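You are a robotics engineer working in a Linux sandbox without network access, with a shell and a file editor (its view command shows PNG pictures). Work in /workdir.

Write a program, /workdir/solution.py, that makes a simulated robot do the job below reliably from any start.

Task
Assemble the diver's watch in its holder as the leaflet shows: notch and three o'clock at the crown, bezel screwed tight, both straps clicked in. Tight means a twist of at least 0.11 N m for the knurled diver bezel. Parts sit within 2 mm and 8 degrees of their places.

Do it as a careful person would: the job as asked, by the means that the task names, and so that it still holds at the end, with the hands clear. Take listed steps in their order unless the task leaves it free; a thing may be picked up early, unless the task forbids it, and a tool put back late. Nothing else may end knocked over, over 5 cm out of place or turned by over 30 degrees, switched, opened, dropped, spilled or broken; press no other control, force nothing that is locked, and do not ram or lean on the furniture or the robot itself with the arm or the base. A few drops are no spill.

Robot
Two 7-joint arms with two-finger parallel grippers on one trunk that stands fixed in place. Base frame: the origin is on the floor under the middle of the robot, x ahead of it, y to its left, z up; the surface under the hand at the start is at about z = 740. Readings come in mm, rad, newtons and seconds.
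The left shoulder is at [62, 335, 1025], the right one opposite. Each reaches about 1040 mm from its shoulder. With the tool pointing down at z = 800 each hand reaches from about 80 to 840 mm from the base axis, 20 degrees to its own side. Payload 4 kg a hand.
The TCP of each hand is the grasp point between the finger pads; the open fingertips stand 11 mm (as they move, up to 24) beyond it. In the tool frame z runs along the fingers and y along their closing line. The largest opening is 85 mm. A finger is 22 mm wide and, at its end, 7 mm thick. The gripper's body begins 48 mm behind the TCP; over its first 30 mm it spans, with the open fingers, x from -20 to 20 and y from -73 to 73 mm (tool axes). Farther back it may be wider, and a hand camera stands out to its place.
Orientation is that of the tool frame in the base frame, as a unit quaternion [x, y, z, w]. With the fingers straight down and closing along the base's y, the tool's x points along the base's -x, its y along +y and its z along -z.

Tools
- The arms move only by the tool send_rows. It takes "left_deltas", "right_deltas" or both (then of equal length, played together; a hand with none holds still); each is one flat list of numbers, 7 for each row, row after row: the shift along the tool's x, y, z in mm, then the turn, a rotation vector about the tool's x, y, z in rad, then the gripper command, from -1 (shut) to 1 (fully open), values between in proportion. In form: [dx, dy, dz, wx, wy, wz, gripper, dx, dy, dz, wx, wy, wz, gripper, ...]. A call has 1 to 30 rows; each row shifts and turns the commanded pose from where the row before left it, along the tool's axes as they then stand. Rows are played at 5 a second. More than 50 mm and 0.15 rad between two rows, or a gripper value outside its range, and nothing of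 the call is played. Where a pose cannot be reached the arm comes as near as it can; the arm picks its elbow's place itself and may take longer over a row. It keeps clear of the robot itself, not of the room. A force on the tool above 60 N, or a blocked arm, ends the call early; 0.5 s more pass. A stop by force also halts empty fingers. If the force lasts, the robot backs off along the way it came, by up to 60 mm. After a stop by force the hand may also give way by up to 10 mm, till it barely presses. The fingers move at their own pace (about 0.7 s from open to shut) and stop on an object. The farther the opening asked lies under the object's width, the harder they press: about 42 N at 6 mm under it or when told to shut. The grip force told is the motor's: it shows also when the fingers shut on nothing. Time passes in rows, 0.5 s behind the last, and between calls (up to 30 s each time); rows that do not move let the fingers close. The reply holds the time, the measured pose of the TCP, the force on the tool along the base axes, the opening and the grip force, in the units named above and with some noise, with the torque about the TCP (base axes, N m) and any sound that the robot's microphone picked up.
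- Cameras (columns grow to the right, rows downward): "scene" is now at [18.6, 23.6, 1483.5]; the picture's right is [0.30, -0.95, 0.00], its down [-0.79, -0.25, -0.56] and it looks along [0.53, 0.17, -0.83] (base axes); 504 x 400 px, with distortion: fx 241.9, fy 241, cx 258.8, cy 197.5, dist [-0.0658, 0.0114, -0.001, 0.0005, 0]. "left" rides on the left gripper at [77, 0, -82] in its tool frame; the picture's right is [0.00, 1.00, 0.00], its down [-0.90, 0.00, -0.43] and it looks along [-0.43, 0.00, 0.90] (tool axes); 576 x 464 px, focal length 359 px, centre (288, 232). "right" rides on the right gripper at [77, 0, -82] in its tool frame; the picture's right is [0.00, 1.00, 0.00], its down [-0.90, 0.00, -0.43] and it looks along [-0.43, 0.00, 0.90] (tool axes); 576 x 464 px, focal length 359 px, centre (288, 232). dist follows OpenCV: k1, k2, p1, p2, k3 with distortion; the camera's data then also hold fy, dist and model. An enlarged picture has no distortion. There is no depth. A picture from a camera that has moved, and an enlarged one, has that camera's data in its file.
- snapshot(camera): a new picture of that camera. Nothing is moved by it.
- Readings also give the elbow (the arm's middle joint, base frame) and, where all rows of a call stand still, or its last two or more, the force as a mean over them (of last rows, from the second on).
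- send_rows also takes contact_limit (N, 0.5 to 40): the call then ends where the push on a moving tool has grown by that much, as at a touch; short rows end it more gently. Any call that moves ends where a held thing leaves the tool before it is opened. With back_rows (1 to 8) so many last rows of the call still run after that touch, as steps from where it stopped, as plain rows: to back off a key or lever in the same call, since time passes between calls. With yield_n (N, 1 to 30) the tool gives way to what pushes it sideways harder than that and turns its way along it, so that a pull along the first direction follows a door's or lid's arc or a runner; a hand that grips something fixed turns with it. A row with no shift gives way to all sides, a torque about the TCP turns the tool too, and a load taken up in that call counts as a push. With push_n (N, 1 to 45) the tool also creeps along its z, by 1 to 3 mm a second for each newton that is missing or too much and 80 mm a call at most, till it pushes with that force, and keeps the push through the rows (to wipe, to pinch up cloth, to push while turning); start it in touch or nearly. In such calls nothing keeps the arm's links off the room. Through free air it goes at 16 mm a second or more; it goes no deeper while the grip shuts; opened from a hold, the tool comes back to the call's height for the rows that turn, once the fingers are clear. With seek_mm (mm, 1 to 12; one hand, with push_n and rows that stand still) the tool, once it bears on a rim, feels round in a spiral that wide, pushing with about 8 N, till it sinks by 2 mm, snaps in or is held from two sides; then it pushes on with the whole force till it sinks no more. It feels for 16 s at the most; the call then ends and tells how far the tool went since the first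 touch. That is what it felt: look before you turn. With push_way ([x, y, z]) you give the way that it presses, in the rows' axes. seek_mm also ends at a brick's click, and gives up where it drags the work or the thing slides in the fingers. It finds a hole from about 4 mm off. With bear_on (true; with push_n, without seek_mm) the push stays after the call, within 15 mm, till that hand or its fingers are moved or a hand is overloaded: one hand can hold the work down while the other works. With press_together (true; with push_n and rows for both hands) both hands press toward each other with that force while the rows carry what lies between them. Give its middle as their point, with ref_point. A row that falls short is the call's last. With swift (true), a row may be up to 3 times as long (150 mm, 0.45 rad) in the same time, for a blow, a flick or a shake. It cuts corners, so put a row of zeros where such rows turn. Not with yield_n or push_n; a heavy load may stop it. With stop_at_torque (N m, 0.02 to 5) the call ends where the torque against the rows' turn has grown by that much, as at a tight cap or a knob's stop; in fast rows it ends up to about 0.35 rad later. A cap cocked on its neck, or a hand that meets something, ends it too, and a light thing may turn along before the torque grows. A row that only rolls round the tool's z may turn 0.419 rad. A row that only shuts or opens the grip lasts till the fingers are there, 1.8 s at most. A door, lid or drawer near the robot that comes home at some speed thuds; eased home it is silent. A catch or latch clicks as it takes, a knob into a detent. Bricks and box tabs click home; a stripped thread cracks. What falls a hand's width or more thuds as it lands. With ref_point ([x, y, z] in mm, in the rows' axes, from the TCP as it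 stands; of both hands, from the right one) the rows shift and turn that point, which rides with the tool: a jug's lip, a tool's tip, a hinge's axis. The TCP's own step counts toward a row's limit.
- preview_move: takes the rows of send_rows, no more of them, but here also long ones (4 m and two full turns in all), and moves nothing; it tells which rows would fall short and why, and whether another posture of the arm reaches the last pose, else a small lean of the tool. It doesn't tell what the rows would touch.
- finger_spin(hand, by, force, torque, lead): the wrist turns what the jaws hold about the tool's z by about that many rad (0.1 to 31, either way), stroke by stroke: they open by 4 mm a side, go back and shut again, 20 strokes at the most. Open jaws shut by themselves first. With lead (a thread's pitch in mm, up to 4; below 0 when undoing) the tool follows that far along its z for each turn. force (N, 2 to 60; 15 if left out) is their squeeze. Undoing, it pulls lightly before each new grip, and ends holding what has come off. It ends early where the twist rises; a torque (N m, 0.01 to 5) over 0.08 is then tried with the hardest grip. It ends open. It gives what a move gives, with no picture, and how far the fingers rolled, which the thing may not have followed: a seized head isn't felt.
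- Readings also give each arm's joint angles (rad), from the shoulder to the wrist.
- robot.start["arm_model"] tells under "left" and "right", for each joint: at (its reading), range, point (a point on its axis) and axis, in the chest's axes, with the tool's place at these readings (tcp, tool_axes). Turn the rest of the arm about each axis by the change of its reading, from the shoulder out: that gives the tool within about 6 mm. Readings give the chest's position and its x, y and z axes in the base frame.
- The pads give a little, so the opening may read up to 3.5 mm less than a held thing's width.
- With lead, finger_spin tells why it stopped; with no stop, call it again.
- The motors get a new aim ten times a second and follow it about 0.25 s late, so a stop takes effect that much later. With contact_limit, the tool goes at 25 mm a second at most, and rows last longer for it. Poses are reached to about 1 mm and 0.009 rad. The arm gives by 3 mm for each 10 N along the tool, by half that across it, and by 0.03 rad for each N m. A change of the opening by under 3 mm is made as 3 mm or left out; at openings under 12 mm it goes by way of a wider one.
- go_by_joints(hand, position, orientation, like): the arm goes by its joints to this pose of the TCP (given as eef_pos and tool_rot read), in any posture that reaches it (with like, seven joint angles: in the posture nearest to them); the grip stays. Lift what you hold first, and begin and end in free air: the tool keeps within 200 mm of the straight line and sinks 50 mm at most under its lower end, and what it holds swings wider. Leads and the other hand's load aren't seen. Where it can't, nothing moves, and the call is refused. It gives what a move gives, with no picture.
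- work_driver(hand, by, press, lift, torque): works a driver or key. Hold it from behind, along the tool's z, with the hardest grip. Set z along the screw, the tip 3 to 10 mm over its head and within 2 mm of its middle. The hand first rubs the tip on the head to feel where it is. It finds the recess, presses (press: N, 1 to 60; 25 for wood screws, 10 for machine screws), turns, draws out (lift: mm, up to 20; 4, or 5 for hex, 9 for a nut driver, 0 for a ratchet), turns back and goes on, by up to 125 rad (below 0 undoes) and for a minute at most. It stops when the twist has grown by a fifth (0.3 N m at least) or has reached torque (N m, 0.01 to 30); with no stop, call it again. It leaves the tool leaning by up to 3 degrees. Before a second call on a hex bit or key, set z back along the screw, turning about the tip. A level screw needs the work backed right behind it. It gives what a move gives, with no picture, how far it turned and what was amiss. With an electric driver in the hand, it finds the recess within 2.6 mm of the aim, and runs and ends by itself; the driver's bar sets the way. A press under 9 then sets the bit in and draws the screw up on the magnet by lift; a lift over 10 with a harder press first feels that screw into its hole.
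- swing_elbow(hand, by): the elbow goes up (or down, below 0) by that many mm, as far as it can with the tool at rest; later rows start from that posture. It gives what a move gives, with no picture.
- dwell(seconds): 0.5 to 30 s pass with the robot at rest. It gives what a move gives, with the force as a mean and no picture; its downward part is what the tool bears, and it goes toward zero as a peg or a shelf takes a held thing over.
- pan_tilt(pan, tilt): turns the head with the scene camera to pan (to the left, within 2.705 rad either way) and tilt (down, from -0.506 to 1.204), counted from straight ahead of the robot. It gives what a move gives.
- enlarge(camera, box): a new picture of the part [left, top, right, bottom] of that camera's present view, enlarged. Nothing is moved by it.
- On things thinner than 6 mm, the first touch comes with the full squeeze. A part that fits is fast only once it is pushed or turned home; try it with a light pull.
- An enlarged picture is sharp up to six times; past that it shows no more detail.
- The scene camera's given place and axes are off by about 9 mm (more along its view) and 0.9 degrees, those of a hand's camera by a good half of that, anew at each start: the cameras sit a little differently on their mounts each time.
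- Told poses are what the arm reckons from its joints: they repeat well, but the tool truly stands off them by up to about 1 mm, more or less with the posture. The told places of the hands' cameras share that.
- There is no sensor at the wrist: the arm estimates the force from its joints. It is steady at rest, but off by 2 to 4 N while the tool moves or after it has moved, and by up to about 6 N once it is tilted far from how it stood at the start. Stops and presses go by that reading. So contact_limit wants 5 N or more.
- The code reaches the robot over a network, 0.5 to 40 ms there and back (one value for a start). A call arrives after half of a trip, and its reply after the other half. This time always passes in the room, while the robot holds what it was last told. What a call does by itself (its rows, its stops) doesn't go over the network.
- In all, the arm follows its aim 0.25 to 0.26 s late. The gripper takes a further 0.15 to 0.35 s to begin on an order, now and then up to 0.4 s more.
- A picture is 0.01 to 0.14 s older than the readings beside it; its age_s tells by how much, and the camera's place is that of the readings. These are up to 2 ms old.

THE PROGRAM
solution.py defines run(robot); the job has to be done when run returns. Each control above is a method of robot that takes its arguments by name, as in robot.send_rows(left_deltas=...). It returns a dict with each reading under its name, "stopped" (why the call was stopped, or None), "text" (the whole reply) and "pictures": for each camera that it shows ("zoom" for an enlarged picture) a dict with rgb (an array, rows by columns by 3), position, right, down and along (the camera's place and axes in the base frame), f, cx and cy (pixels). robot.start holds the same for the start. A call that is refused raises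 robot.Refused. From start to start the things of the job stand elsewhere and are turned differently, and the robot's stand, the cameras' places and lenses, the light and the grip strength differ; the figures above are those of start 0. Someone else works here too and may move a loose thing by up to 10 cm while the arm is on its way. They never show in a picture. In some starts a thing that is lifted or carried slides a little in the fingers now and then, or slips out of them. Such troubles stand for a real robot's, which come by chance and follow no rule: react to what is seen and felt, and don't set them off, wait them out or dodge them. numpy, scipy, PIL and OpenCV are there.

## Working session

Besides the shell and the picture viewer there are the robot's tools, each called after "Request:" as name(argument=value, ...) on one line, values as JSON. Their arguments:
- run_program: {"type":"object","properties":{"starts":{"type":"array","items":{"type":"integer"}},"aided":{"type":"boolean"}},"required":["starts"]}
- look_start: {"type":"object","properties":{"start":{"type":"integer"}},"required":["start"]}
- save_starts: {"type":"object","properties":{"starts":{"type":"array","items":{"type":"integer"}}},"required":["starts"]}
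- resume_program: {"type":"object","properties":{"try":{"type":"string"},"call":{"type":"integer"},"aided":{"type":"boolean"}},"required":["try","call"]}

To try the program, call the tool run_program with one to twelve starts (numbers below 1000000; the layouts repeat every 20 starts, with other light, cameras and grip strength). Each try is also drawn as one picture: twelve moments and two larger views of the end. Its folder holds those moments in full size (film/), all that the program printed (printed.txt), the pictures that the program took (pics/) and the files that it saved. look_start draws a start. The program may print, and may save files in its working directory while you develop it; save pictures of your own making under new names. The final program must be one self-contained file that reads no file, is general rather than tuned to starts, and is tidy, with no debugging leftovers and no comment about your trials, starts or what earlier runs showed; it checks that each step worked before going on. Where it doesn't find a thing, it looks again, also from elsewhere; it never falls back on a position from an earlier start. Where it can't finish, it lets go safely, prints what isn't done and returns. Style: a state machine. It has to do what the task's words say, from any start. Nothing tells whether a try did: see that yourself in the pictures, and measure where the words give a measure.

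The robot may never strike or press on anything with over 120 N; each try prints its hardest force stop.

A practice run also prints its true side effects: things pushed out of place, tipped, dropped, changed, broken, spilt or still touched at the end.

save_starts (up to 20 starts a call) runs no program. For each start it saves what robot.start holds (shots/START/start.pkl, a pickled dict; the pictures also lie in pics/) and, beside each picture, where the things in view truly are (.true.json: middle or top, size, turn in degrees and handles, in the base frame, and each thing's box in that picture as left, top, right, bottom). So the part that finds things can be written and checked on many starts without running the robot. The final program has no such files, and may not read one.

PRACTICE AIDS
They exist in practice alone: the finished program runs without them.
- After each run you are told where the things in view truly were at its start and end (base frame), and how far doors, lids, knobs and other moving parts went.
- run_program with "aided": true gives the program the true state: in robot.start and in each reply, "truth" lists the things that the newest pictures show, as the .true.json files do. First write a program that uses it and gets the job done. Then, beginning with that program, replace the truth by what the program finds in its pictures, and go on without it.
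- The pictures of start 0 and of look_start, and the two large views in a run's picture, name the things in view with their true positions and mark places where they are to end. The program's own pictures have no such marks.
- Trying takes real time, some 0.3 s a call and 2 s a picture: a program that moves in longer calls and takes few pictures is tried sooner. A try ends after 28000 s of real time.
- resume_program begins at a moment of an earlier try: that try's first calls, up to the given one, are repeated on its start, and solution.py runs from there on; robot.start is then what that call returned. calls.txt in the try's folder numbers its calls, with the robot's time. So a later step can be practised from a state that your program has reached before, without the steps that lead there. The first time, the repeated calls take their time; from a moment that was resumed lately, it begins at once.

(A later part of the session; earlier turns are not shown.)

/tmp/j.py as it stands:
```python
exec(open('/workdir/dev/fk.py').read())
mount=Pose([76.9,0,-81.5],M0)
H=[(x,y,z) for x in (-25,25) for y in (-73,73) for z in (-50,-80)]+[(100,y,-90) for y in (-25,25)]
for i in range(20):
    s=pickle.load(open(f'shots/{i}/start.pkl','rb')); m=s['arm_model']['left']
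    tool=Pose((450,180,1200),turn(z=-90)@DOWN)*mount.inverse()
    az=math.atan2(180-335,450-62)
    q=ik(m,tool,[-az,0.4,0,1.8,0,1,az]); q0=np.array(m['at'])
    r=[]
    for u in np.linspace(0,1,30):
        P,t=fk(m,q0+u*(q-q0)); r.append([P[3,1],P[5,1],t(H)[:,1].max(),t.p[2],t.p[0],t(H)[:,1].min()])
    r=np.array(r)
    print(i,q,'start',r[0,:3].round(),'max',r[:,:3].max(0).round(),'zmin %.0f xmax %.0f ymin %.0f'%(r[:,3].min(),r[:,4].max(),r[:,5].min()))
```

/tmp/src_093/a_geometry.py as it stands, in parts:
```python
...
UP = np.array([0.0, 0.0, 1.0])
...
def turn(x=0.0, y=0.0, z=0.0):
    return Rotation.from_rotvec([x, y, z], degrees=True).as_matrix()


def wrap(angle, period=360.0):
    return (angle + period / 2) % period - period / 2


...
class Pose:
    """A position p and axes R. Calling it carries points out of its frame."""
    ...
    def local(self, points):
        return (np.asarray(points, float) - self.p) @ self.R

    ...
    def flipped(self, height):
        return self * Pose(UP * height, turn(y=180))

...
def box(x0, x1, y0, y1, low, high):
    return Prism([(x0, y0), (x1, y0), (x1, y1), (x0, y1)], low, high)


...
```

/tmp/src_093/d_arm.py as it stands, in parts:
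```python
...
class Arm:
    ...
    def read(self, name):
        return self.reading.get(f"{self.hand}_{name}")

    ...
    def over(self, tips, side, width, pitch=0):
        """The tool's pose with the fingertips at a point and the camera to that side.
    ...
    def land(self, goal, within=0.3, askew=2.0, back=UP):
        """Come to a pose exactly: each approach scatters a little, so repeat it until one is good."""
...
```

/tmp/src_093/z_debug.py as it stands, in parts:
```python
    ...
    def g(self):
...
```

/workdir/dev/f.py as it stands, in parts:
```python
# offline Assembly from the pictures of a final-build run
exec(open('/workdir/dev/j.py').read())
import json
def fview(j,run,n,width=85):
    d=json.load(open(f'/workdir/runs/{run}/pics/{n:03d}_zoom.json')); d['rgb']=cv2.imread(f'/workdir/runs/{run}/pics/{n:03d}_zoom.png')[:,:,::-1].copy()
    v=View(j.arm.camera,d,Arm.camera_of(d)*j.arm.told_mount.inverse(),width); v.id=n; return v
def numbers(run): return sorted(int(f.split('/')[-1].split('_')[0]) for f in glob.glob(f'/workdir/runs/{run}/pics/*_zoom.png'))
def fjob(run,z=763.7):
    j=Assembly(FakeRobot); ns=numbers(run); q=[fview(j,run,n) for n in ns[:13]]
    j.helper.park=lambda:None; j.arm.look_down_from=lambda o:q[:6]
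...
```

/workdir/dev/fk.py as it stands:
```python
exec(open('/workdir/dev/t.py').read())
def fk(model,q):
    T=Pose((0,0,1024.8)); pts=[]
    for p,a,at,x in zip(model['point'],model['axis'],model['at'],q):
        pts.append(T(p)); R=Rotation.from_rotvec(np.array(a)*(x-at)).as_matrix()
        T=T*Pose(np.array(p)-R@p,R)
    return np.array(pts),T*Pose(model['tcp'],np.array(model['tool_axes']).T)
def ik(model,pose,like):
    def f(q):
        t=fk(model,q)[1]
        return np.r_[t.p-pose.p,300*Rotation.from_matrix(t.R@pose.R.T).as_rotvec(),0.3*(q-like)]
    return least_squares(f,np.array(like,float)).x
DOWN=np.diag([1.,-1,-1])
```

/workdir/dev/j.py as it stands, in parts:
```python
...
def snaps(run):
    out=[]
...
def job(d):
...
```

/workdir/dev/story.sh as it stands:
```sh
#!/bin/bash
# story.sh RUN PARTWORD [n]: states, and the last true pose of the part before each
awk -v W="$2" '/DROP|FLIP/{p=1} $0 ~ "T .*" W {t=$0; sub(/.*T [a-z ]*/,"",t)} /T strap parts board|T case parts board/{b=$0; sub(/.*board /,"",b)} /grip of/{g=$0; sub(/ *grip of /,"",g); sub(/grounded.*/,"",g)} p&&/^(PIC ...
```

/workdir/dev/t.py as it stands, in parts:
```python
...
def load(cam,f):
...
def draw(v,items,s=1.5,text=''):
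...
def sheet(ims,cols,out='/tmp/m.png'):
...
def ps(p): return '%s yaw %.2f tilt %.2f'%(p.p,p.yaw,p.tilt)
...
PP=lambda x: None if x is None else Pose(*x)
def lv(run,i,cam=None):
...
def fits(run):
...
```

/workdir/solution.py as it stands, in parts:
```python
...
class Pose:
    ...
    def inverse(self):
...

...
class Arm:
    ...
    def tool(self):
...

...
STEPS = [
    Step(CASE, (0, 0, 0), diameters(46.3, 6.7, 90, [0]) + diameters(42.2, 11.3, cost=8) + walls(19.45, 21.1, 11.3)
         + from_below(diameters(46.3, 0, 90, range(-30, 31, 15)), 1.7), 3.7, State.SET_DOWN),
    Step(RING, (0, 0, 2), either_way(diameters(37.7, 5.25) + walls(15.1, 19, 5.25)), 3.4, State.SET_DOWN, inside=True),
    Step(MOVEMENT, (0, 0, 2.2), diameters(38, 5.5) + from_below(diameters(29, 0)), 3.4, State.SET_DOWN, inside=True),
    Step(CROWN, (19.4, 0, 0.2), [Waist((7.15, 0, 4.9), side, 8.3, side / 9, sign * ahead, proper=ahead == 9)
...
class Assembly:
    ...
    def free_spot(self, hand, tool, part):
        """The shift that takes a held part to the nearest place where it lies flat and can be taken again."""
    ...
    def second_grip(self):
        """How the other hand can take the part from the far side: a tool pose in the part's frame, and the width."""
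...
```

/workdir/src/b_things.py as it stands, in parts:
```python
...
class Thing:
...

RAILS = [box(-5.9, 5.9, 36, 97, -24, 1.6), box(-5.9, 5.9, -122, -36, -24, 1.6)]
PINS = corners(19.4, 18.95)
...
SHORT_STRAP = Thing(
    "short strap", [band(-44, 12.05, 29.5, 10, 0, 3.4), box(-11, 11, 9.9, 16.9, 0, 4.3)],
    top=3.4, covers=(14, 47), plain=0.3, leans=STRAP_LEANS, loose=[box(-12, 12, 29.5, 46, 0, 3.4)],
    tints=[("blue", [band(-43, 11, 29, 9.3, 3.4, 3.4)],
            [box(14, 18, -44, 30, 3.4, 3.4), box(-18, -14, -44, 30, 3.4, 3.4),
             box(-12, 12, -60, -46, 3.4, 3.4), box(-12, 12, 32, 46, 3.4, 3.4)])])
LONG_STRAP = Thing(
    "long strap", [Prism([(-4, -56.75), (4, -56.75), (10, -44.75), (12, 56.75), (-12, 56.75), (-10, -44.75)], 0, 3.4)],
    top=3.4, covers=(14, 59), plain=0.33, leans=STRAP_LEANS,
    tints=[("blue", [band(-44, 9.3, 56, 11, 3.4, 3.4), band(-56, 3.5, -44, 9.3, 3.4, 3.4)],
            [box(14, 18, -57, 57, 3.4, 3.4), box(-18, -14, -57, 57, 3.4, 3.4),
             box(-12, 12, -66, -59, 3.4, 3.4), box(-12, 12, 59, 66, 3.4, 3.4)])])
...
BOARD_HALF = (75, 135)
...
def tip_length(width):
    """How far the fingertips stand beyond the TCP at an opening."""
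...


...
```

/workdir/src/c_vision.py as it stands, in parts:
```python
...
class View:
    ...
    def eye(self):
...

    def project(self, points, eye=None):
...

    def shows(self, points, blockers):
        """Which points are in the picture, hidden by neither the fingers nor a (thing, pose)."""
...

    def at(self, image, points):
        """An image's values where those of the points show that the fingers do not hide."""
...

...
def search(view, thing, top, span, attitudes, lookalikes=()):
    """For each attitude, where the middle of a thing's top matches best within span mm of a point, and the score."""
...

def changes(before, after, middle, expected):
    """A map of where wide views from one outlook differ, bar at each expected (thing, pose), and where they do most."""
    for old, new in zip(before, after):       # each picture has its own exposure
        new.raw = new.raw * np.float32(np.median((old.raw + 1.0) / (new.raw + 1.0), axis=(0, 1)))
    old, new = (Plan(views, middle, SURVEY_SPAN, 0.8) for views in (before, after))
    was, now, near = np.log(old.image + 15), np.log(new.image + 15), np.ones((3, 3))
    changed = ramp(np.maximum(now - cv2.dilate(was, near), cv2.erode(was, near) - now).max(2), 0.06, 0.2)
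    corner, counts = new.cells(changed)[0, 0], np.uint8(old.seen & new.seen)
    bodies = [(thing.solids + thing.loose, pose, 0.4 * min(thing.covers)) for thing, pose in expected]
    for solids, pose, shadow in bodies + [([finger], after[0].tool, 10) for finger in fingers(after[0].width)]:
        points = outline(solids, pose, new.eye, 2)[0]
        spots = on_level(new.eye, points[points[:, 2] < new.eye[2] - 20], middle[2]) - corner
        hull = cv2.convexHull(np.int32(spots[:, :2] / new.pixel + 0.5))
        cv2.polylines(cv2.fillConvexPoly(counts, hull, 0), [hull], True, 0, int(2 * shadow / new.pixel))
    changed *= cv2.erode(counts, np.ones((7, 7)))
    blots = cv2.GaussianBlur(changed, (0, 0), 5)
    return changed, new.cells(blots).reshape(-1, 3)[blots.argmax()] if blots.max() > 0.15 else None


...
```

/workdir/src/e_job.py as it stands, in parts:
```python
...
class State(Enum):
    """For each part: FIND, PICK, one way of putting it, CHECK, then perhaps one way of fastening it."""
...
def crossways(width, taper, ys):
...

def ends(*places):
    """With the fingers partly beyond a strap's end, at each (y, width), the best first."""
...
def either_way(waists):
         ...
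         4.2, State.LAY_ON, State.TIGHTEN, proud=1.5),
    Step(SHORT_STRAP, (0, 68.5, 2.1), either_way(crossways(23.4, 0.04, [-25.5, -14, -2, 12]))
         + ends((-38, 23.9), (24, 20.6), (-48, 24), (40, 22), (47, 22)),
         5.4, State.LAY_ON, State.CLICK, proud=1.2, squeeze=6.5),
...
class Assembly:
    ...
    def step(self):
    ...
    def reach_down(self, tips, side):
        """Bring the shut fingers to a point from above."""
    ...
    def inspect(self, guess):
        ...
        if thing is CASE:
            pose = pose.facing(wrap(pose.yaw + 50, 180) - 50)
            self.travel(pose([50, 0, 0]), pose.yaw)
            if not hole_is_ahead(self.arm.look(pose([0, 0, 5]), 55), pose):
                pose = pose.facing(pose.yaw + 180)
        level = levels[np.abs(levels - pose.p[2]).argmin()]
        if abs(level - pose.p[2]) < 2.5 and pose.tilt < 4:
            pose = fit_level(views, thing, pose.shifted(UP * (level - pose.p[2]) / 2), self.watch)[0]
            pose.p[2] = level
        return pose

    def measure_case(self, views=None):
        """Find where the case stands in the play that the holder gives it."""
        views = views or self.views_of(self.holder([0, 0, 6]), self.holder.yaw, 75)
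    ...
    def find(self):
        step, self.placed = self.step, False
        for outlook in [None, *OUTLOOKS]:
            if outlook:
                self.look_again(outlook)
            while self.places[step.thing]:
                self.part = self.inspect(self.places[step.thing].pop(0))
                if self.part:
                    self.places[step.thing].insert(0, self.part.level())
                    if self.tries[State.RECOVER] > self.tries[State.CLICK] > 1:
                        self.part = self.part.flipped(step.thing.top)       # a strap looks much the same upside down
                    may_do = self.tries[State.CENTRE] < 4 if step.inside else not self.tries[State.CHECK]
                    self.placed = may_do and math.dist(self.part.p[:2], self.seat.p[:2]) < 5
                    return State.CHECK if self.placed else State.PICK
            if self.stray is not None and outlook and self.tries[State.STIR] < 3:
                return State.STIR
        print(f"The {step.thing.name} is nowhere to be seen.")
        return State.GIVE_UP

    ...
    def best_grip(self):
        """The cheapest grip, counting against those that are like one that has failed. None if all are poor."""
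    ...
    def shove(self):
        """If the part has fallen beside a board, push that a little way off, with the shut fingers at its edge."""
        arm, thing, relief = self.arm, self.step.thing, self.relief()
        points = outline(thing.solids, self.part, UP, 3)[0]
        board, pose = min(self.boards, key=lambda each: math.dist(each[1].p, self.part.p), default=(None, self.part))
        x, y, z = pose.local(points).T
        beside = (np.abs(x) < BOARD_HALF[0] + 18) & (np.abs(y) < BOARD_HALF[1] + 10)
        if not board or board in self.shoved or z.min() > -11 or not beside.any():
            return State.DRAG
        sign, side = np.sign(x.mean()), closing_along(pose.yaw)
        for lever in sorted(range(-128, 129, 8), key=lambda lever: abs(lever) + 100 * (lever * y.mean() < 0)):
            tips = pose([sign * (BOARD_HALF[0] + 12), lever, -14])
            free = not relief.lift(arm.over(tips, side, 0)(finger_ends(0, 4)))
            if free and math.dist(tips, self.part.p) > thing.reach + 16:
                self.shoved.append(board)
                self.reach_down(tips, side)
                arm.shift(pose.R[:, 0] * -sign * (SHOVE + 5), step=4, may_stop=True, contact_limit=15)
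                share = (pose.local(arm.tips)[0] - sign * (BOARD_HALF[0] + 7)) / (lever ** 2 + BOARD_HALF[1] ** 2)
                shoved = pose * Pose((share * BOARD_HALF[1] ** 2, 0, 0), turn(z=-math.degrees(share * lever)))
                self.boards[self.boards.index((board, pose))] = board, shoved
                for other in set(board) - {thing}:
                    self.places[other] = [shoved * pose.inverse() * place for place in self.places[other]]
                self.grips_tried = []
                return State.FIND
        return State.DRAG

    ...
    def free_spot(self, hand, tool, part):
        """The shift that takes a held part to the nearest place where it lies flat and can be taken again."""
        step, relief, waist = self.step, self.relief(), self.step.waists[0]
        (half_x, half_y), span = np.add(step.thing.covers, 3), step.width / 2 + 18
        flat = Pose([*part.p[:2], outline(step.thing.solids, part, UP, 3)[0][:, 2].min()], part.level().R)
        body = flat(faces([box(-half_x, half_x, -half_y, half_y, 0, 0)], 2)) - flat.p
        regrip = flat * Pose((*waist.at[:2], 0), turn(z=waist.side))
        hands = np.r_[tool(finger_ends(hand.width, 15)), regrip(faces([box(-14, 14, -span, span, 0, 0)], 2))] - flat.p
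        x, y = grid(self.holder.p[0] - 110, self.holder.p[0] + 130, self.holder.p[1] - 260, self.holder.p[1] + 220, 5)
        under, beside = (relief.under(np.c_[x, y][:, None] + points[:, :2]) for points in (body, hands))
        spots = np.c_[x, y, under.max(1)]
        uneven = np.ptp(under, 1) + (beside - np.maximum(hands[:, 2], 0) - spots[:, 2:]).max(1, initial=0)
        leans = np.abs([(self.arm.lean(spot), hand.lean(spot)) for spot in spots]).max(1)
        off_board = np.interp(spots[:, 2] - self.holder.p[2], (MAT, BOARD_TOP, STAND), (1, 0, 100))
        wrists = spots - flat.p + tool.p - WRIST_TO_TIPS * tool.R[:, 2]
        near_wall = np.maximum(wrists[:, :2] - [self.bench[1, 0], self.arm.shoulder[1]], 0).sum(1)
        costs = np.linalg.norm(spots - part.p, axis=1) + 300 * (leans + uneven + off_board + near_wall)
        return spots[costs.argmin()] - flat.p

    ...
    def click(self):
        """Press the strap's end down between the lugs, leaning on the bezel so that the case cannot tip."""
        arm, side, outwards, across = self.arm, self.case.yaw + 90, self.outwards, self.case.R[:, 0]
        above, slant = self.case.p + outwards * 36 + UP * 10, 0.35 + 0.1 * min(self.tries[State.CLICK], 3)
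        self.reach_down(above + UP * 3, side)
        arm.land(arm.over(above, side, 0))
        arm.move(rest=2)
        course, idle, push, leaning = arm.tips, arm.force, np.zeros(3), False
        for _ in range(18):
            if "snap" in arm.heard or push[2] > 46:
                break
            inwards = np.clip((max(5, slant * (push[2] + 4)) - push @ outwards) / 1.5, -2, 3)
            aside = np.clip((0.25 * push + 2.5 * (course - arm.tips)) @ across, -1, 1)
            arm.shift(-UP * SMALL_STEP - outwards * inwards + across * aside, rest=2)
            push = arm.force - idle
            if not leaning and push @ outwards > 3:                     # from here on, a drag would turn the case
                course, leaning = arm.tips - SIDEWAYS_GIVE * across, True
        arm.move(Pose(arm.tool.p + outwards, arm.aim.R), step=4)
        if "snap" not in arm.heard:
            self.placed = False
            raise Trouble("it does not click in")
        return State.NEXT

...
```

View /tmp/m.png

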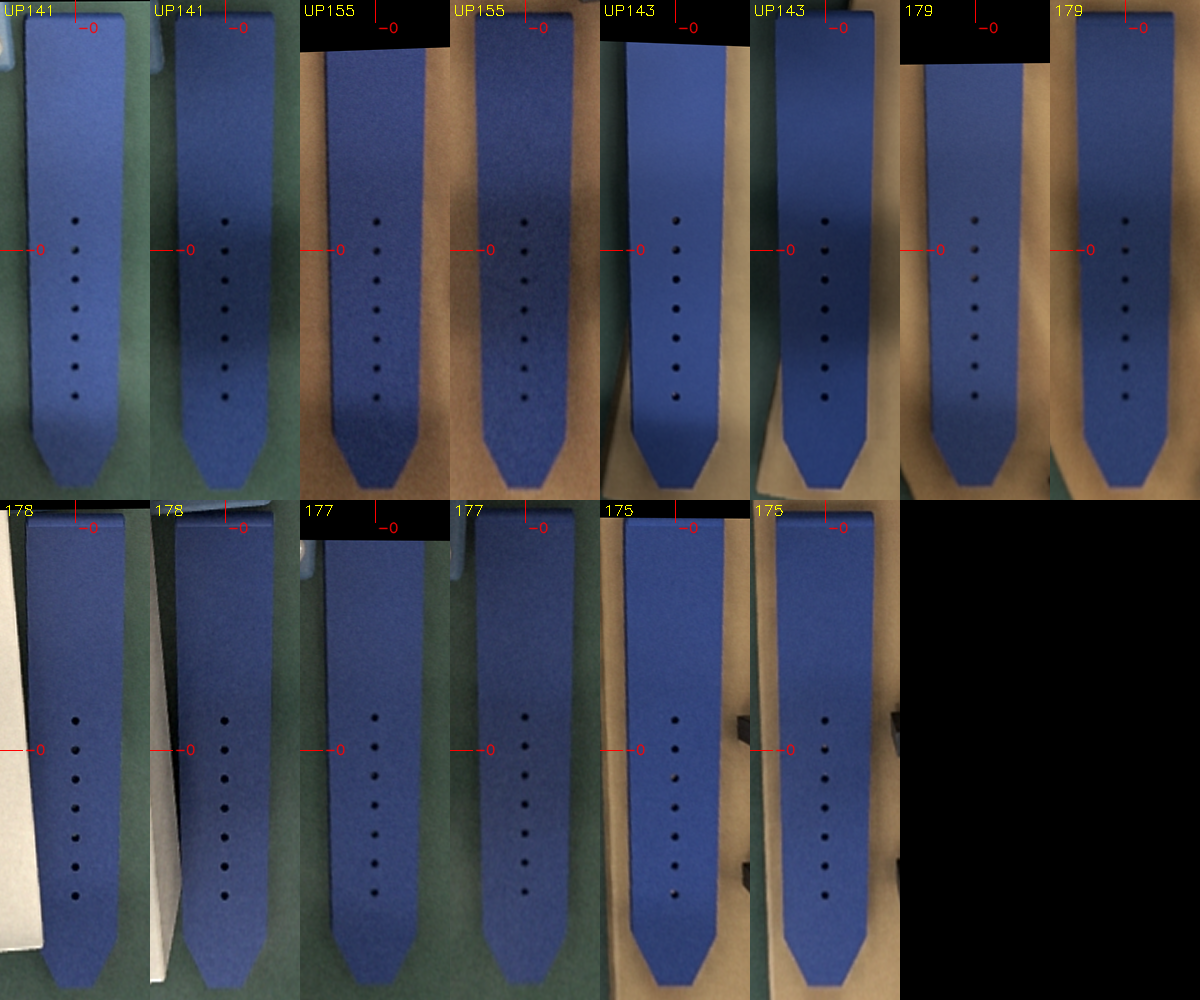

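```bash
cd /workdir; cat > /tmp/e.py <<'EOF'
exec(open('/workdir/dev/j.py').read())
rows=pickle.load(open('/tmp/straps.pkl','rb'))
out=[]
for run,cur,ids,p,yaw,tilt,t in rows:
    if tilt>1 or math.dist(p[:2],t[0][:2])>4 or min(t[2],180-t[2])>4: continue
    pose=Pose(p,turn(z=yaw)); pr=[]
    y=np.arange(-62,62,0.1); X,Y=np.meshgrid(np.arange(-7,7.01,0.2),y)
    for i in ids:
        try: v=lv(run,i)
        except Exception: continue
        P=pose(np.dstack([X,Y,X*0+3.4]))
        patch=cv2.remap(v.rgb,np.float32(v.project(P)),None,cv2.INTER_LINEAR)
        ok=v.shows(P[:,0],[])&v.shows(P[:,-1],[])
        pr.append((np.log(patch.mean((1,2))+10),ok))
    out.append((run,cur,t[2]>150,p[2],pr))
pickle.dump(out,open('/tmp/prof.pkl','wb')); print(len(out))
EOF
python3 /tmp/e.py; cat > /tmp/g.py <<'EOF'
import pickle,numpy as np
from scipy.ndimage import gaussian_filter1d as g
np.set_printoptions(suppress=True,precision=2,linewidth=200)
out=pickle.load(open('/tmp/prof.pkl','rb')); y=np.arange(-62,62,0.1)
for w,(a,b) in (('short',(8.5,18.5)),('short',(-42.5,-40)),('long',(53,55)),('long',(52.5,54.5))):
  for s in (3,):
    r={0:[],1:[]}
    for run,cur,up,z,pr in out:
        if cur!=w: continue
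        m=(y>a)&(y<b); v=[np.abs(g(p,s,order=2))[m].max()*1000 for p,ok in pr if ok[(y>a-1.5)&(y<b+1.5)].all()]
        if v: r[int(up)].append(max(v))
    print(w,a,b,s,'right',len(r[0]),np.sort(r[0])[:12],np.median(r[0]).round(2),'\n      up',len(r[1]),np.sort(r[1])[-12:],np.median(r[1]).round(2))
EOF
python3 /tmp/g.py
```

```text
186
short 8.5 18.5 3 right 88 [11.54 11.74 13.57 13.66 13.81 14.12 14.4  14.41 14.67 14.7  14.74 14.75] 17.92 
      up 20 [0.82 0.83 0.84 0.84 0.84 0.94 0.95 0.97 1.02 1.02 1.04 1.56] 0.83
short -42.5 -40 3 right 88 [1.76 2.3  2.85 3.06 3.09 3.17 3.18 3.3  3.36 3.4  3.43 3.44] 4.78 
      up 20 [ 0.63  0.65  0.68  0.75  0.76  0.79  0.91  1.15  1.35  1.6  10.49 17.71] 0.67
long 53 55 3 right 59 [1.24 1.54 1.63 1.88 2.37 2.47 2.51 2.56 2.57 2.59 2.63 2.76] 5.27 
      up 18 [ 1.43  1.43  1.61  2.66  3.09  3.13  3.39  5.16  8.53  9.16 13.75 17.58] 2.13
long 52.5 54.5 3 right 59 [0.55 0.83 1.01 1.11 1.23 1.32 1.39 1.45 1.58 1.63 1.75 1.88] 4.84 
      up 18 [0.7  0.72 0.74 0.78 0.81 0.89 0.9  0.99 1.04 1.06 1.3  2.1 ] 0.76
```

```bash
cd /workdir; dev/story.sh 094_start178 "long diver" 200 | tail -42 | cut -c1-130; echo; dev/story.sh 094_start173 "long diver" 200 | tail -24 | cut -c1-130
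```

```text
PICK c820 true [433.0, 184.0, 746.0] -94.0 4 [740.0, 752.0]
       none, part [432.68 183.66 743.89] yaw -93.9 tilt 3.7
SHOVE c820 true [433.0, 184.0, 746.0] -94.0 4 [740.0, 752.0]
DRAG c820 true [433.0, 184.0, 746.0] -94.0 4 [740.0, 752.0]
  TROUBLE Trouble('there is no room for the fingers')
PICK c828 true [433.0, 184.0, 746.0] -94.0 4 [740.0, 752.0]
       part [433.5  184.01 745.29] yaw -93.9 tilt 3.6 side -4 tips [-51.99   3.57  -5.27] w 20.0 pitch 0 aside 
  TROUBLE Trouble("stopped in row 6 (left hand): the force on the tool changed by as much 
PICK c842 true [433.0, 184.0, 746.0] -94.0 4 [740.0, 752.0]
       none, part [432.81 183.9  744.39] yaw -93.7 tilt 3.8
SHOVE c842 true [433.0, 184.0, 746.0] -94.0 4 [740.0, 752.0]
DRAG c842 true [433.0, 184.0, 746.0] -94.0 4 [740.0, 752.0]
  TROUBLE Trouble('there is no room for the fingers')
PICK c867 true [433.0, 184.0, 746.0] -94.0 4 [740.0, 752.0]
       none, part [432.71 183.83 743.89] yaw -93.9 tilt 3.6
SHOVE c867 true [433.0, 184.0, 746.0] -94.0 4 [740.0, 752.0]
DRAG c867 true [433.0, 184.0, 746.0] -94.0 4 [740.0, 752.0]
  TROUBLE Trouble('there is no room for the fingers')
PICK c892 true [433.0, 184.0, 746.0] -94.0 4 [740.0, 752.0]
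       none, part [432.73 183.59 744.05] yaw -94.0 tilt 3.7
SHOVE c892 true [433.0, 184.0, 746.0] -94.0 4 [740.0, 752.0]
DRAG c892 true [433.0, 184.0, 746.0] -94.0 4 [740.0, 752.0]
PICK c913 true [426.0, 186.0, 742.0] -95.0 0 [740.0, 744.0]
       part [425.41 185.07 740.01] yaw -95.0 tilt 0.0 side -5 tips [-43.83   3.84   0.  ] w 20.4 pitch 0 aside 
  TROUBLE Trouble("stopped in row 6 (left hand): the force on the tool changed by as much 
PICK c927 true [426.0, 186.0, 742.0] -95.0 0 [740.0, 744.0]
       part [425.51 185.2  740.01] yaw -95.0 tilt 0.0 side -5 tips [-43.83   3.87   0.  ] w 20.4 pitch 0 aside 
  TROUBLE Trouble("stopped in row 6 (left hand): the force on the tool changed by as much 
PICK c942 true [426.0, 186.0, 742.0] -95.0 0 [740.0, 744.0]
       part [425.53 185.27 740.01] yaw -95.0 tilt 0.0 side -5 tips [-43.83   3.87   0.  ] w 20.4 pitch 0 aside 
  TROUBLE Trouble("stopped in row 6 (left hand): the force on the tool changed by as much 
PICK c957 true [426.0, 186.0, 742.0] -95.0 0 [740.0, 744.0]
       none, part [425.57 185.2  740.01] yaw -95.0 tilt 0.0
SHOVE c957 true [426.0, 186.0, 742.0] -95.0 0 [740.0, 744.0]
DRAG c957 true [426.0, 186.0, 742.0] -95.0 0 [740.0, 744.0]
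  TROUBLE Trouble('there is no room for the fingers')
PICK c965 true [426.0, 186.0, 742.0] -95.0 0 [740.0, 744.0]
       part [425.43 185.23 740.01] yaw -95.1 tilt 0.0 side -5 tips [-51.8    4.59   0.  ] w 20.0 pitch 0 aside 
SET_ASIDE c973 true [426.0, 185.0, 742.0] -95.0 0 [740.0, 744.0]
PICK c989 true [418.0, 72.0, 751.0] -95.0 0 [749.0, 753.0]
       part [417.36  71.01 748.33] yaw -94.9 tilt 4.1 side -5 tips [-3.93  0.58  0.69] w 21.8 pitch 0  
CLICK c1017 true [440.0, 204.0, 769.0] -89.0 1 [766.0, 772.0]

PICK c1034 true [449.0, 114.0, 742.0] -104.0 0 [740.0, 744.0]
       none, part [448.86 113.31 740.21] yaw -103.7 tilt 0.0
SHOVE c1034 true [449.0, 114.0, 742.0] -104.0 0 [740.0, 744.0]
DRAG c1034 true [449.0, 114.0, 742.0] -104.0 0 [740.0, 744.0]
PICK c1056 true [425.0, 120.0, 742.0] -104.0 0 [740.0, 744.0]
       part [423.85 119.46 740.21] yaw -103.8 tilt 0.0 side -14 tips [-50.5   12.38   0.  ] w 20.0 pitch 0 aside 
SET_ASIDE c1067 true [425.0, 120.0, 742.0] -103.0 0 [740.0, 744.0]
PICK c1083 true [444.0, 27.0, 751.0] -103.0 0 [749.0, 753.0]
       part [443.53  27.04 749.21] yaw -103.3 tilt 0.0 side -13 tips [37.23 -8.79  0.  ] w 23.4 pitch 0  
  TROUBLE Trouble('something is in the way of the hand')
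PICK c1096 true [444.0, 27.0, 751.0] -103.0 0 [749.0, 753.0]
       part [443.27  27.06 749.21] yaw -103.3 tilt 0.0 side -13 tips [-3.89  0.92  0.  ] w 21.9 pitch 0  
  TROUBLE Trouble("stopped in row 8 (left hand): the force on the tool changed by as much 
PICK c1109 true [444.0, 27.0, 751.0] -103.0 0 [749.0, 753.0]
       part [442.73  26.95 749.21] yaw -103.3 tilt 0.0 side -13 tips [ 49.63 -11.72   0.  ] w 23.9 pitch 0 aside 
SET_ASIDE c1119 true [444.0, 29.0, 751.0] -103.0 1 [749.0, 754.0]
  TROUBLE Trouble('stopped in row 2 (left hand): the held thing left the tool; the command
  TROUBLE Trouble('it is not at its seat')
PICK c1156 true [447.0, 28.0, 751.0] -104.0 0 [749.0, 753.0]
       part [446.73  27.68 749.21] yaw -104.3 tilt 0.0 side -14 tips [ 58.14 -14.84   0.  ] w 24.0 pitch 0 aside 
SET_ASIDE c1166 true [447.0, 27.0, 751.0] -105.0 0 [749.0, 753.0]
PICK c1182 true [448.0, 27.0, 751.0] -105.0 0 [749.0, 753.0]
       part [447.25  26.15 749.21] yaw -105.0 tilt 0.0 side -15 tips [36.95 -9.9   0.  ] w 23.4 pitch 0  
CLICK c1212 true [440.0, 205.0, 769.0] -90.0 1 [766.0, 772.0]
```

```bash
cd /workdir; cat > /tmp/h.py <<'EOF'
exec(open('/workdir/dev/j.py').read())
import re
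for f in sorted(glob.glob('/workdir/runs/0[7-9]*/log.txt')):
    run=f.split('/')[3]; txt=open(f).read()
    if '\nSHOVE' not in txt: continue
    try: S=snaps(run)
    except Exception: continue
    for a,b in zip(S,S[1:]):
        if a['state']=='SHOVE' and b['state']=='FIND' and 'boards' in a:
            for (i,p),(_,q) in zip(a['boards'],b['boards']):
                p,q=PP(p),PP(q)
                if math.dist(p.p,q.p)>0.1:
                    nm=('case','strap')[i]
                    seg=txt.split(' call %d t'%b['n'])
                    later=txt[len(seg[0]):]; k=re.search(r'\n(PICK|STIR)',later)
                    T=re.findall(r'T %s parts board \[(.*?)\] (\S+)'%nm,seg[0]+later[:k.start() if k else 0])
                    if len(T)<2: continue
                    t0,t1=[(np.array(eval(x[0]))[:2],float(x[1])) for x in (T[0],T[-1])]
                    R=p.R[:2,:2]
                    print(run,nm,'est',(q.p-p.p)[:2]@R,round(wrap(q.yaw-p.yaw),1),'true',(t1[0]-t0[0])@R,t1[1]-t0[1],'| first err',(p.p[:2]-t0[0])@R, round(wrap(p.yaw-t0[1]),1))
EOF
python3 /tmp/h.py
```

```text
076_start141 strap est [21.01  0.  ] -4.8 true [20.75 -5.94] -6.0 | first err [-0.86 -1.11] -1.4
076_start146 strap est [28.97 -0.  ] 0.0 true [27.2   0.02] 0.0 | first err [-0.3  -0.34] -0.9
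076_start148 case est [-27.75  -0.  ] -0.7 true [-27.   -0.1] 0.0 | first err [ 0.72 -0.53] -0.2
076_start153 strap est [21.58  0.  ] -4.9 true [20.81 -7.21] -6.0 | first err [-1.04 -1.43] -0.4
089_start164 strap est [27.93  0.  ] 0.0 true [25.3  -0.03] 0.0 | first err [-2.22 -0.32] -0.5
089_start166 strap est [26.65 -0.  ] 0.0 true [25.56  4.44] 4.0 | first err [-0.98 -0.4 ] -0.3
091_start165 case est [-16.38  -0.  ] -5.8 true [-18.73   3.76] -5.0 | first err [-0.06 -0.12] 0.3
094_start173 strap est [18.14 -0.  ] 5.5 true [18.48  4.84] 5.0 | first err [ 0.35 -0.15] -0.7
094_start174 strap est [16.05 -0.  ] 5.7 true [16.1   3.57] 5.0 | first err [-1.58  0.57] -0.5
094_start176 strap est [14.58  0.  ] -5.1 true [15.97 -6.15] -6.0 | first err [-0.24 -0.99] -0.7
094_start177 strap est [28.19 -0.  ] 0.0 true [26.48  0.11] 0.0 | first err [0.11 0.64] -0.3
```

```bash
cd /workdir; cat > /tmp/ed.py <<'EOF'
exec(open('/workdir/dev/e.py').read())
sub('e_job.py','''                shoved = pose * Pose((share * BOARD_HALF[1] ** 2, 0, 0), turn(z=-math.degrees(share * lever)))
''','''                slid = share * BOARD_HALF[1] ** 2, 0.8 * sign * BOARD_HALF[0] * share * lever, 0
                shoved = pose * Pose(slid, turn(z=-math.degrees(share * lever)))
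''')
sub('e_job.py','''        costs = np.linalg.norm(spots - part.p, axis=1) + 300 * (leans + uneven + off_board + near_wall)
''','''        afar = 40 * max(0, self.tries[State.SET_ASIDE] - 1)             # the last place did not do
        costs = np.abs(np.linalg.norm(spots - part.p, axis=1) - afar) + 300 * (leans + uneven + off_board + near_wall)
''')
sub('e_job.py','''        self.reach_down(above + UP * 3, side)
        arm.land(arm.over(above, side, 0))
''','''        self.placed = False                   # if it does not click, it is laid on afresh
        self.reach_down(above + UP * 3, side)
        arm.land(arm.over(above, side, 0))
''')
sub('e_job.py','''        if "snap" not in arm.heard:
            self.placed = False
''','''        if "snap" not in arm.heard:
''')
sub('e_job.py','''                    if self.tries[State.RECOVER] > self.tries[State.CLICK] > 1:
                        self.part = self.part.flipped(step.thing.top)       # a strap looks much the same upside down
''','''                    if step.thing is LONG_STRAP and self.tries[State.RECOVER] > self.tries[State.CLICK] > 1:
                        self.part = self.part.flipped(step.thing.top)       # it looks much the same upside down
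''')
sub('e_job.py','''            pose.p[2] = level
        return pose
''','''            pose.p[2] = level
        if thing is SHORT_STRAP and self.troubles and pose.tilt < 12 and is_smooth(views, pose):
            return pose.flipped(thing.top)
        return pose
''')
sub('e_job.py','''either_way(crossways(23.4, 0.04, [-25.5, -14, -2, 12]))
         + ends((-38, 23.9), (24, 20.6), (-48, 24), (40, 22), (47, 22)),''','''either_way(crossways(23.4, 0.04, [-25.5, -14, -2, 12])
         + ends((-38, 23.9), (24, 20.6), (-48, 24), (40, 22), (47, 22))),''')
sub('c_vision.py','''def changes(before''','''def is_smooth(views, strap):
    """Whether the short strap shows its underside, on which no keeper stands out."""
    x, y = np.meshgrid(np.arange(-7, 7.01, 0.2), np.arange(7, 20, 0.1))
    face = strap(np.dstack([x, y, np.full_like(x, SHORT_STRAP.top)]))
    patches = [cv2.remap(view.rgb, np.float32(view.project(face)), None, cv2.INTER_LINEAR)
               for view in views if view.shows(face[::43, ::35].reshape(-1, 3), []).all()]
    lines = [np.abs(gaussian_filter1d(np.log(patch.mean((1, 2)) + 10), 3, order=2)).max() for patch in patches]
    return max(lines, default=1) < 0.004


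def changes(before''')
EOF
python3 /tmp/ed.py; cat > /tmp/i.py <<'EOF'
exec(open('/workdir/dev/j.py').read())
rows=pickle.load(open('/tmp/straps.pkl','rb')); c=Counter()
for run,cur,ids,p,yaw,tilt,t in rows:
    if cur!='short': continue
    F=[f for f in fits(run) if f[0]=='short strap' and f[1]==ids]
    pose=min((PP(f[2]) for f in F),key=lambda q:math.dist(q.p[:2],p[:2])+abs(q.tilt-tilt)+abs(wrap(q.yaw-yaw,180)))
    if tilt<1: pose=Pose([*pose.p[:2],min(p[2],pose.p[2]+1)],pose.R)
    if pose.tilt>=12: continue
    try: s=is_smooth([lv(run,i) for i in ids],pose)
    except Exception as e: print(run,e); continue
    up=t[2]>90; c[up,bool(s)]+=1
    if up!=s: print(run,ids,ps(pose),t)
print(c)
EOF
python3 /tmp/i.py; grep -n -A3 "call 913 " runs/094_start178/log.txt | cut -c1-150; grep -B1 "call 913 " runs/094_start178/log.txt | head -1 | cut -c1-100
```

```text
073_start148 [142, 143] [638.7  119.34 749.11] yaw 106.39 tilt 0.00 ((653.0, 123.0, 750.0), -76.0, 0.0, (747.0, 752.0))
Counter({(False, False): 100, (True, True): 38, (False, True): 1})
1348:PICK long strap  call 913 t 1670 cpu 2222 w 85.3/0.1 
1349-    grip of part [425.41 185.07 740.01] yaw -95.0 tilt 0.0 side -5 tips [-43.83   3.84   0.  ] w 20.4 pitch 0 aside grounded True
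1350-      ! 916 send_rows ["stopped in row 6 (left hand): the force on the tool changed by as much as was asked; the commanded pose now lies on the r
1351-  TROUBLE Trouble("stopped in row 6 (left hand): the force on the tool changed by as much as was asked; the commanded pose now lies on the row's 
    fit long strap [158, 159] [ 19.67 -94.01 -23.77] yaw -4.8 tilt 0.0 met 0.63 moved [ 0.   -0.07  
```

```bash
cd /workdir; python3 - <<'EOF'
exec(open('/workdir/dev/e.py').read())
sub('c_vision.py','np.arange(7, 20, 0.1))','np.arange(-35, 22.01, 0.1))')
sub('c_vision.py','face[::43, ::35]','face[::57, ::35]')
EOF
python3 /tmp/i.py; cat > /tmp/k.py <<'EOF'
exec(open('/workdir/dev/j.py').read())
run='094_start178'; d=[s for s in snaps(run) if s['n']==913][0]; j=job(d); g=j.best_grip()
print(ps(g.tool),g.room,g.width, ps(j.holder))
rails=Thing('r',RAILS,2,(1,1),0,[]); fing=Thing('f',[box(-11,11,s*(g.width+g.room)/2-7*(s<0),s*(g.width+g.room)/2+7*(s>0),tip_length(g.width)-20,tip_length(g.width)) for s in (-1,1)],2,(1,1),0,[])
sheet([draw(lv(run,i),[(rails,j.holder),(LONG_STRAP,j.part),(fing,g.tool)],1.3) for i in (158,159)],2)
EOF
python3 /tmp/k.py
```

```text
Counter({(False, False): 101, (True, True): 38})
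[381.57 188.91 763.87] yaw -5.00 tilt 0.00 9 20.4 [519.47 204.47 764.01] yaw -90.17 tilt 0.00
```

View /tmp/m.png

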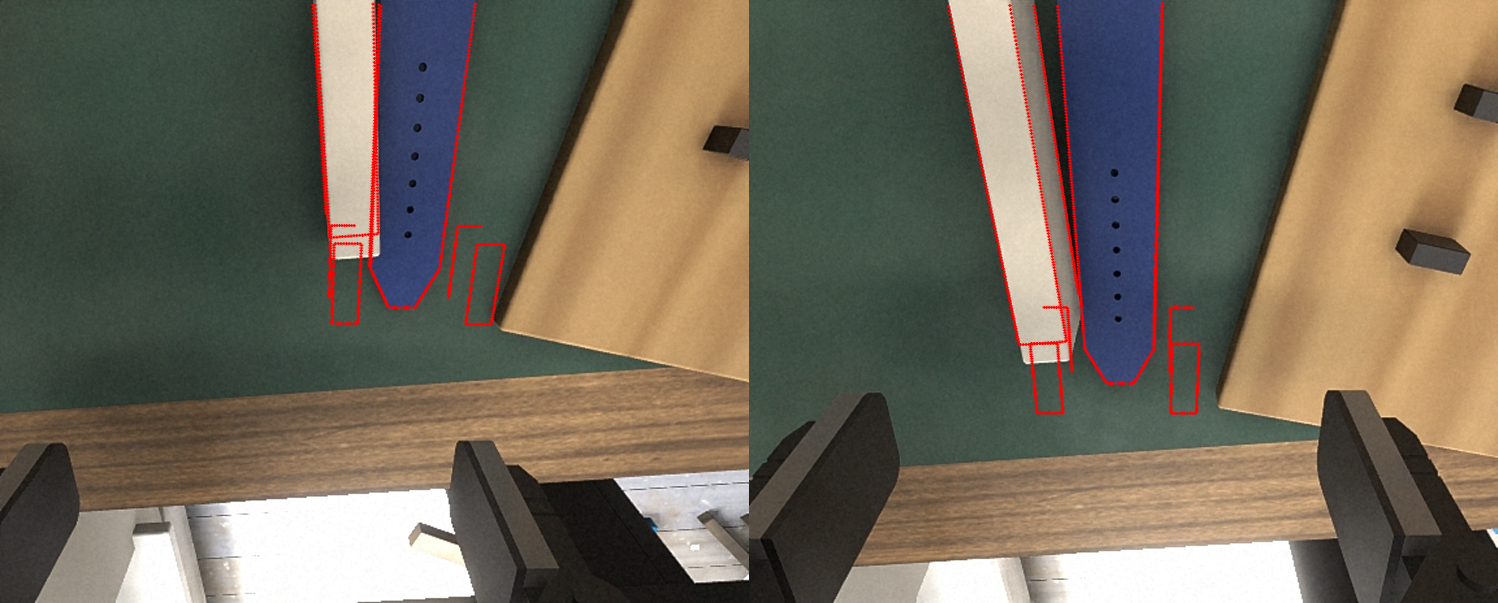

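```bash
cd /workdir; cat > /tmp/k.py <<'EOF'
exec(open('/workdir/dev/j.py').read())
res={-1:[],1:[]}
for run in ('094_start178','094_start172','094_start175','094_start177','094_start173'):
    for f in sorted(glob.glob(f'/workdir/runs/{run}/v*.pkl'))[13:]:
        v=lv(run,int(f[-7:-4])); h=PP(v.d['holder'])
        for s,y in ((-1,np.arange(-136,-116,0.1)),(1,np.arange(88,112,0.1))):
            P=h(np.c_[0*y,y,0*y+1.6])
            if v.d['step']>6 and run!='094_start178' or not v.shows(P,[]).all() or s*h.local(v.eye.p)[1]>(120 if s<0 else 95): continue
            g=v.at(v.rgb,P).min(1); k=np.abs(np.diff(gaussian_filter1d(g,2)))
            if k.max()>6: res[s].append(y[k.argmax()])
for s in res: print(s,len(res[s]),np.percentile(res[s],[10,25,50,75,90]) if res[s] else '')
EOF
python3 /tmp/k.py
```

```text
-1 39 [-128.12 -128.   -127.9  -127.7  -127.58]
1 19 [ 97.78  97.9  101.   103.3  111.6 ]
```

```bash
cd /workdir; python3 - <<'EOF'
exec(open('/workdir/dev/e.py').read())
sub('b_things.py','RAILS = [box(-5.9, 5.9, 36, 97, -24, 1.6), box(-5.9, 5.9, -122, -36, -24, 1.6)]','RAILS = [box(-5.9, 5.9, 36, 98, -24, 1.6), box(-5.9, 5.9, -128, -36, -24, 1.6)]')
EOF
cat > /tmp/l.py <<'EOF'
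exec(open('/workdir/dev/f.py').read())
for run in ('093_start272','093_start276','093_start281'):
    j=fjob(run); print(run,ps(j.holder),{t.name:len(p) for t,p in j.places.items()},len(j.boards))
    j.steps=STEPS[7:]; j.case=j.holder; j.part=j.places[SHORT_STRAP][0]; g=j.best_grip(); print(ps(g.tool),g.laid)
    j.part=j.part.flipped(3.4); j.grip=g=j.best_grip(); j.held=g.tool.inverse()*j.part; print(ps(g.tool),g.laid,j.onwards, ps(j.second_grip()[0]))
    for n in (1,2,3):
        j.tries[State.SET_ASIDE]=n; j.arm.reading=dict(j.arm.reading,left_width=20); print(j.free_spot(j.arm,g.tool,j.part))
EOF
python3 /tmp/l.py; awk 'length>120' src/[a-e]_*.py; rm -rf /tmp/src_095; cp -r src /tmp/src_095; dev/build.sh final; python3 -m pyflakes solution.py 2>&1 | head; md5sum solution.py
```

```text
093_start272 [420.78 153.04 763.7 ] yaw -90.04 tilt 0.00 {'bezel': 1, 'dial ring': 1, 'casing ring': 1, 'case': 1, 'long strap': 1, 'short strap': 2, 'movement': 2, 'crown': 3, 'crystal': 3} 2
[398.42  52.6  780.41] yaw -25.11 tilt 0.00 None
[398.42  52.6  780.41] yaw -25.11 tilt 0.00 None State.TURN_OVER [  0.   -25.5   21.71] yaw -90.00 tilt 0.00
[ 1.77 -1.24 -9.1 ]
[ 26.77 -26.24  -9.1 ]
[ 66.77 -41.24  -9.1 ]
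093_start276 [521.17 255.37 763.7 ] yaw -90.05 tilt 0.00 {'bezel': 1, 'dial ring': 1, 'casing ring': 1, 'case': 1, 'long strap': 1, 'short strap': 1, 'movement': 1, 'crown': 3, 'crystal': 3} 2
[469.62 126.29 780.41] yaw 15.00 tilt 0.00 None
[469.62 126.29 780.41] yaw 15.00 tilt 0.00 None State.TURN_OVER [  0.   -25.5   21.71] yaw -90.00 tilt 0.00
[-0.58 -0.02 -9.1 ]
[ 34.42 -15.02  -9.1 ]
[74.42 24.98 -9.1 ]
093_start281 [569.26 154.75 763.7 ] yaw -89.77 tilt 0.00 {'bezel': 1, 'dial ring': 1, 'casing ring': 1, 'case': 1, 'long strap': 1, 'short strap': 1, 'movement': 1, 'crown': 3, 'crystal': 3} 2
[456.34   0.86 780.41] yaw 2.95 tilt 0.00 None
[456.34   0.86 780.41] yaw 2.95 tilt 0.00 None State.TURN_OVER [  0.   -25.5   21.71] yaw -90.00 tilt 0.00
[-0.05  0.08 -9.1 ]
[ 34.95 -14.92  -9.1 ]
[74.95 25.08 -9.1 ]
2052 solution.py
python3.13: No module named pyflakes
47eddcb391cb8152173944594f55a899  solution.py
```

```bash
cd /workdir; for d in runs/093_* runs/094_*; do echo $d $(date -r $d/solution.py +%H:%M) $(date -r $(ls -tr $d/pics/* | head -1) +%H:%M) $(date -r $d/film.png +%H:%M) $(grep -o "cpu [0-9]*" $d/log.txt 2>/dev/null | tail -1); done; nproc; uptime
```

```text
runs/093_start270 23:29 00:00 00:00
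runs/093_start271 23:29 00:00 00:00
runs/093_start272 23:29 00:00 00:00
runs/093_start273 23:29 00:00 00:00
runs/093_start274 23:29 00:00 00:00
runs/093_start275 23:29 00:00 00:00
runs/093_start276 23:29 00:00 00:00
runs/093_start277 23:29 00:00 00:00
runs/093_start278 23:29 00:00 00:00
runs/093_start279 23:29 00:00 00:00
runs/093_start280 23:29 00:00 00:00
runs/093_start281 23:29 00:00 00:00
runs/094_start172 00:17 00:00 00:00 cpu 964
runs/094_start173 00:17 00:00 00:00 cpu 2732
runs/094_start174 00:17 00:00 00:00 cpu 2993
runs/094_start175 00:17 00:00 00:00 cpu 929
runs/094_start176 00:17 00:00 00:00 cpu 1653
runs/094_start177 00:17 00:00 00:00 cpu 1369
runs/094_start178 00:17 00:00 00:00 cpu 2890
runs/094_start179 00:17 00:00 00:00 cpu 1844
2
 03:21:07 up 1 day,  1:53,  0 users,  load average: 0.81, 0.33, 0.26
```

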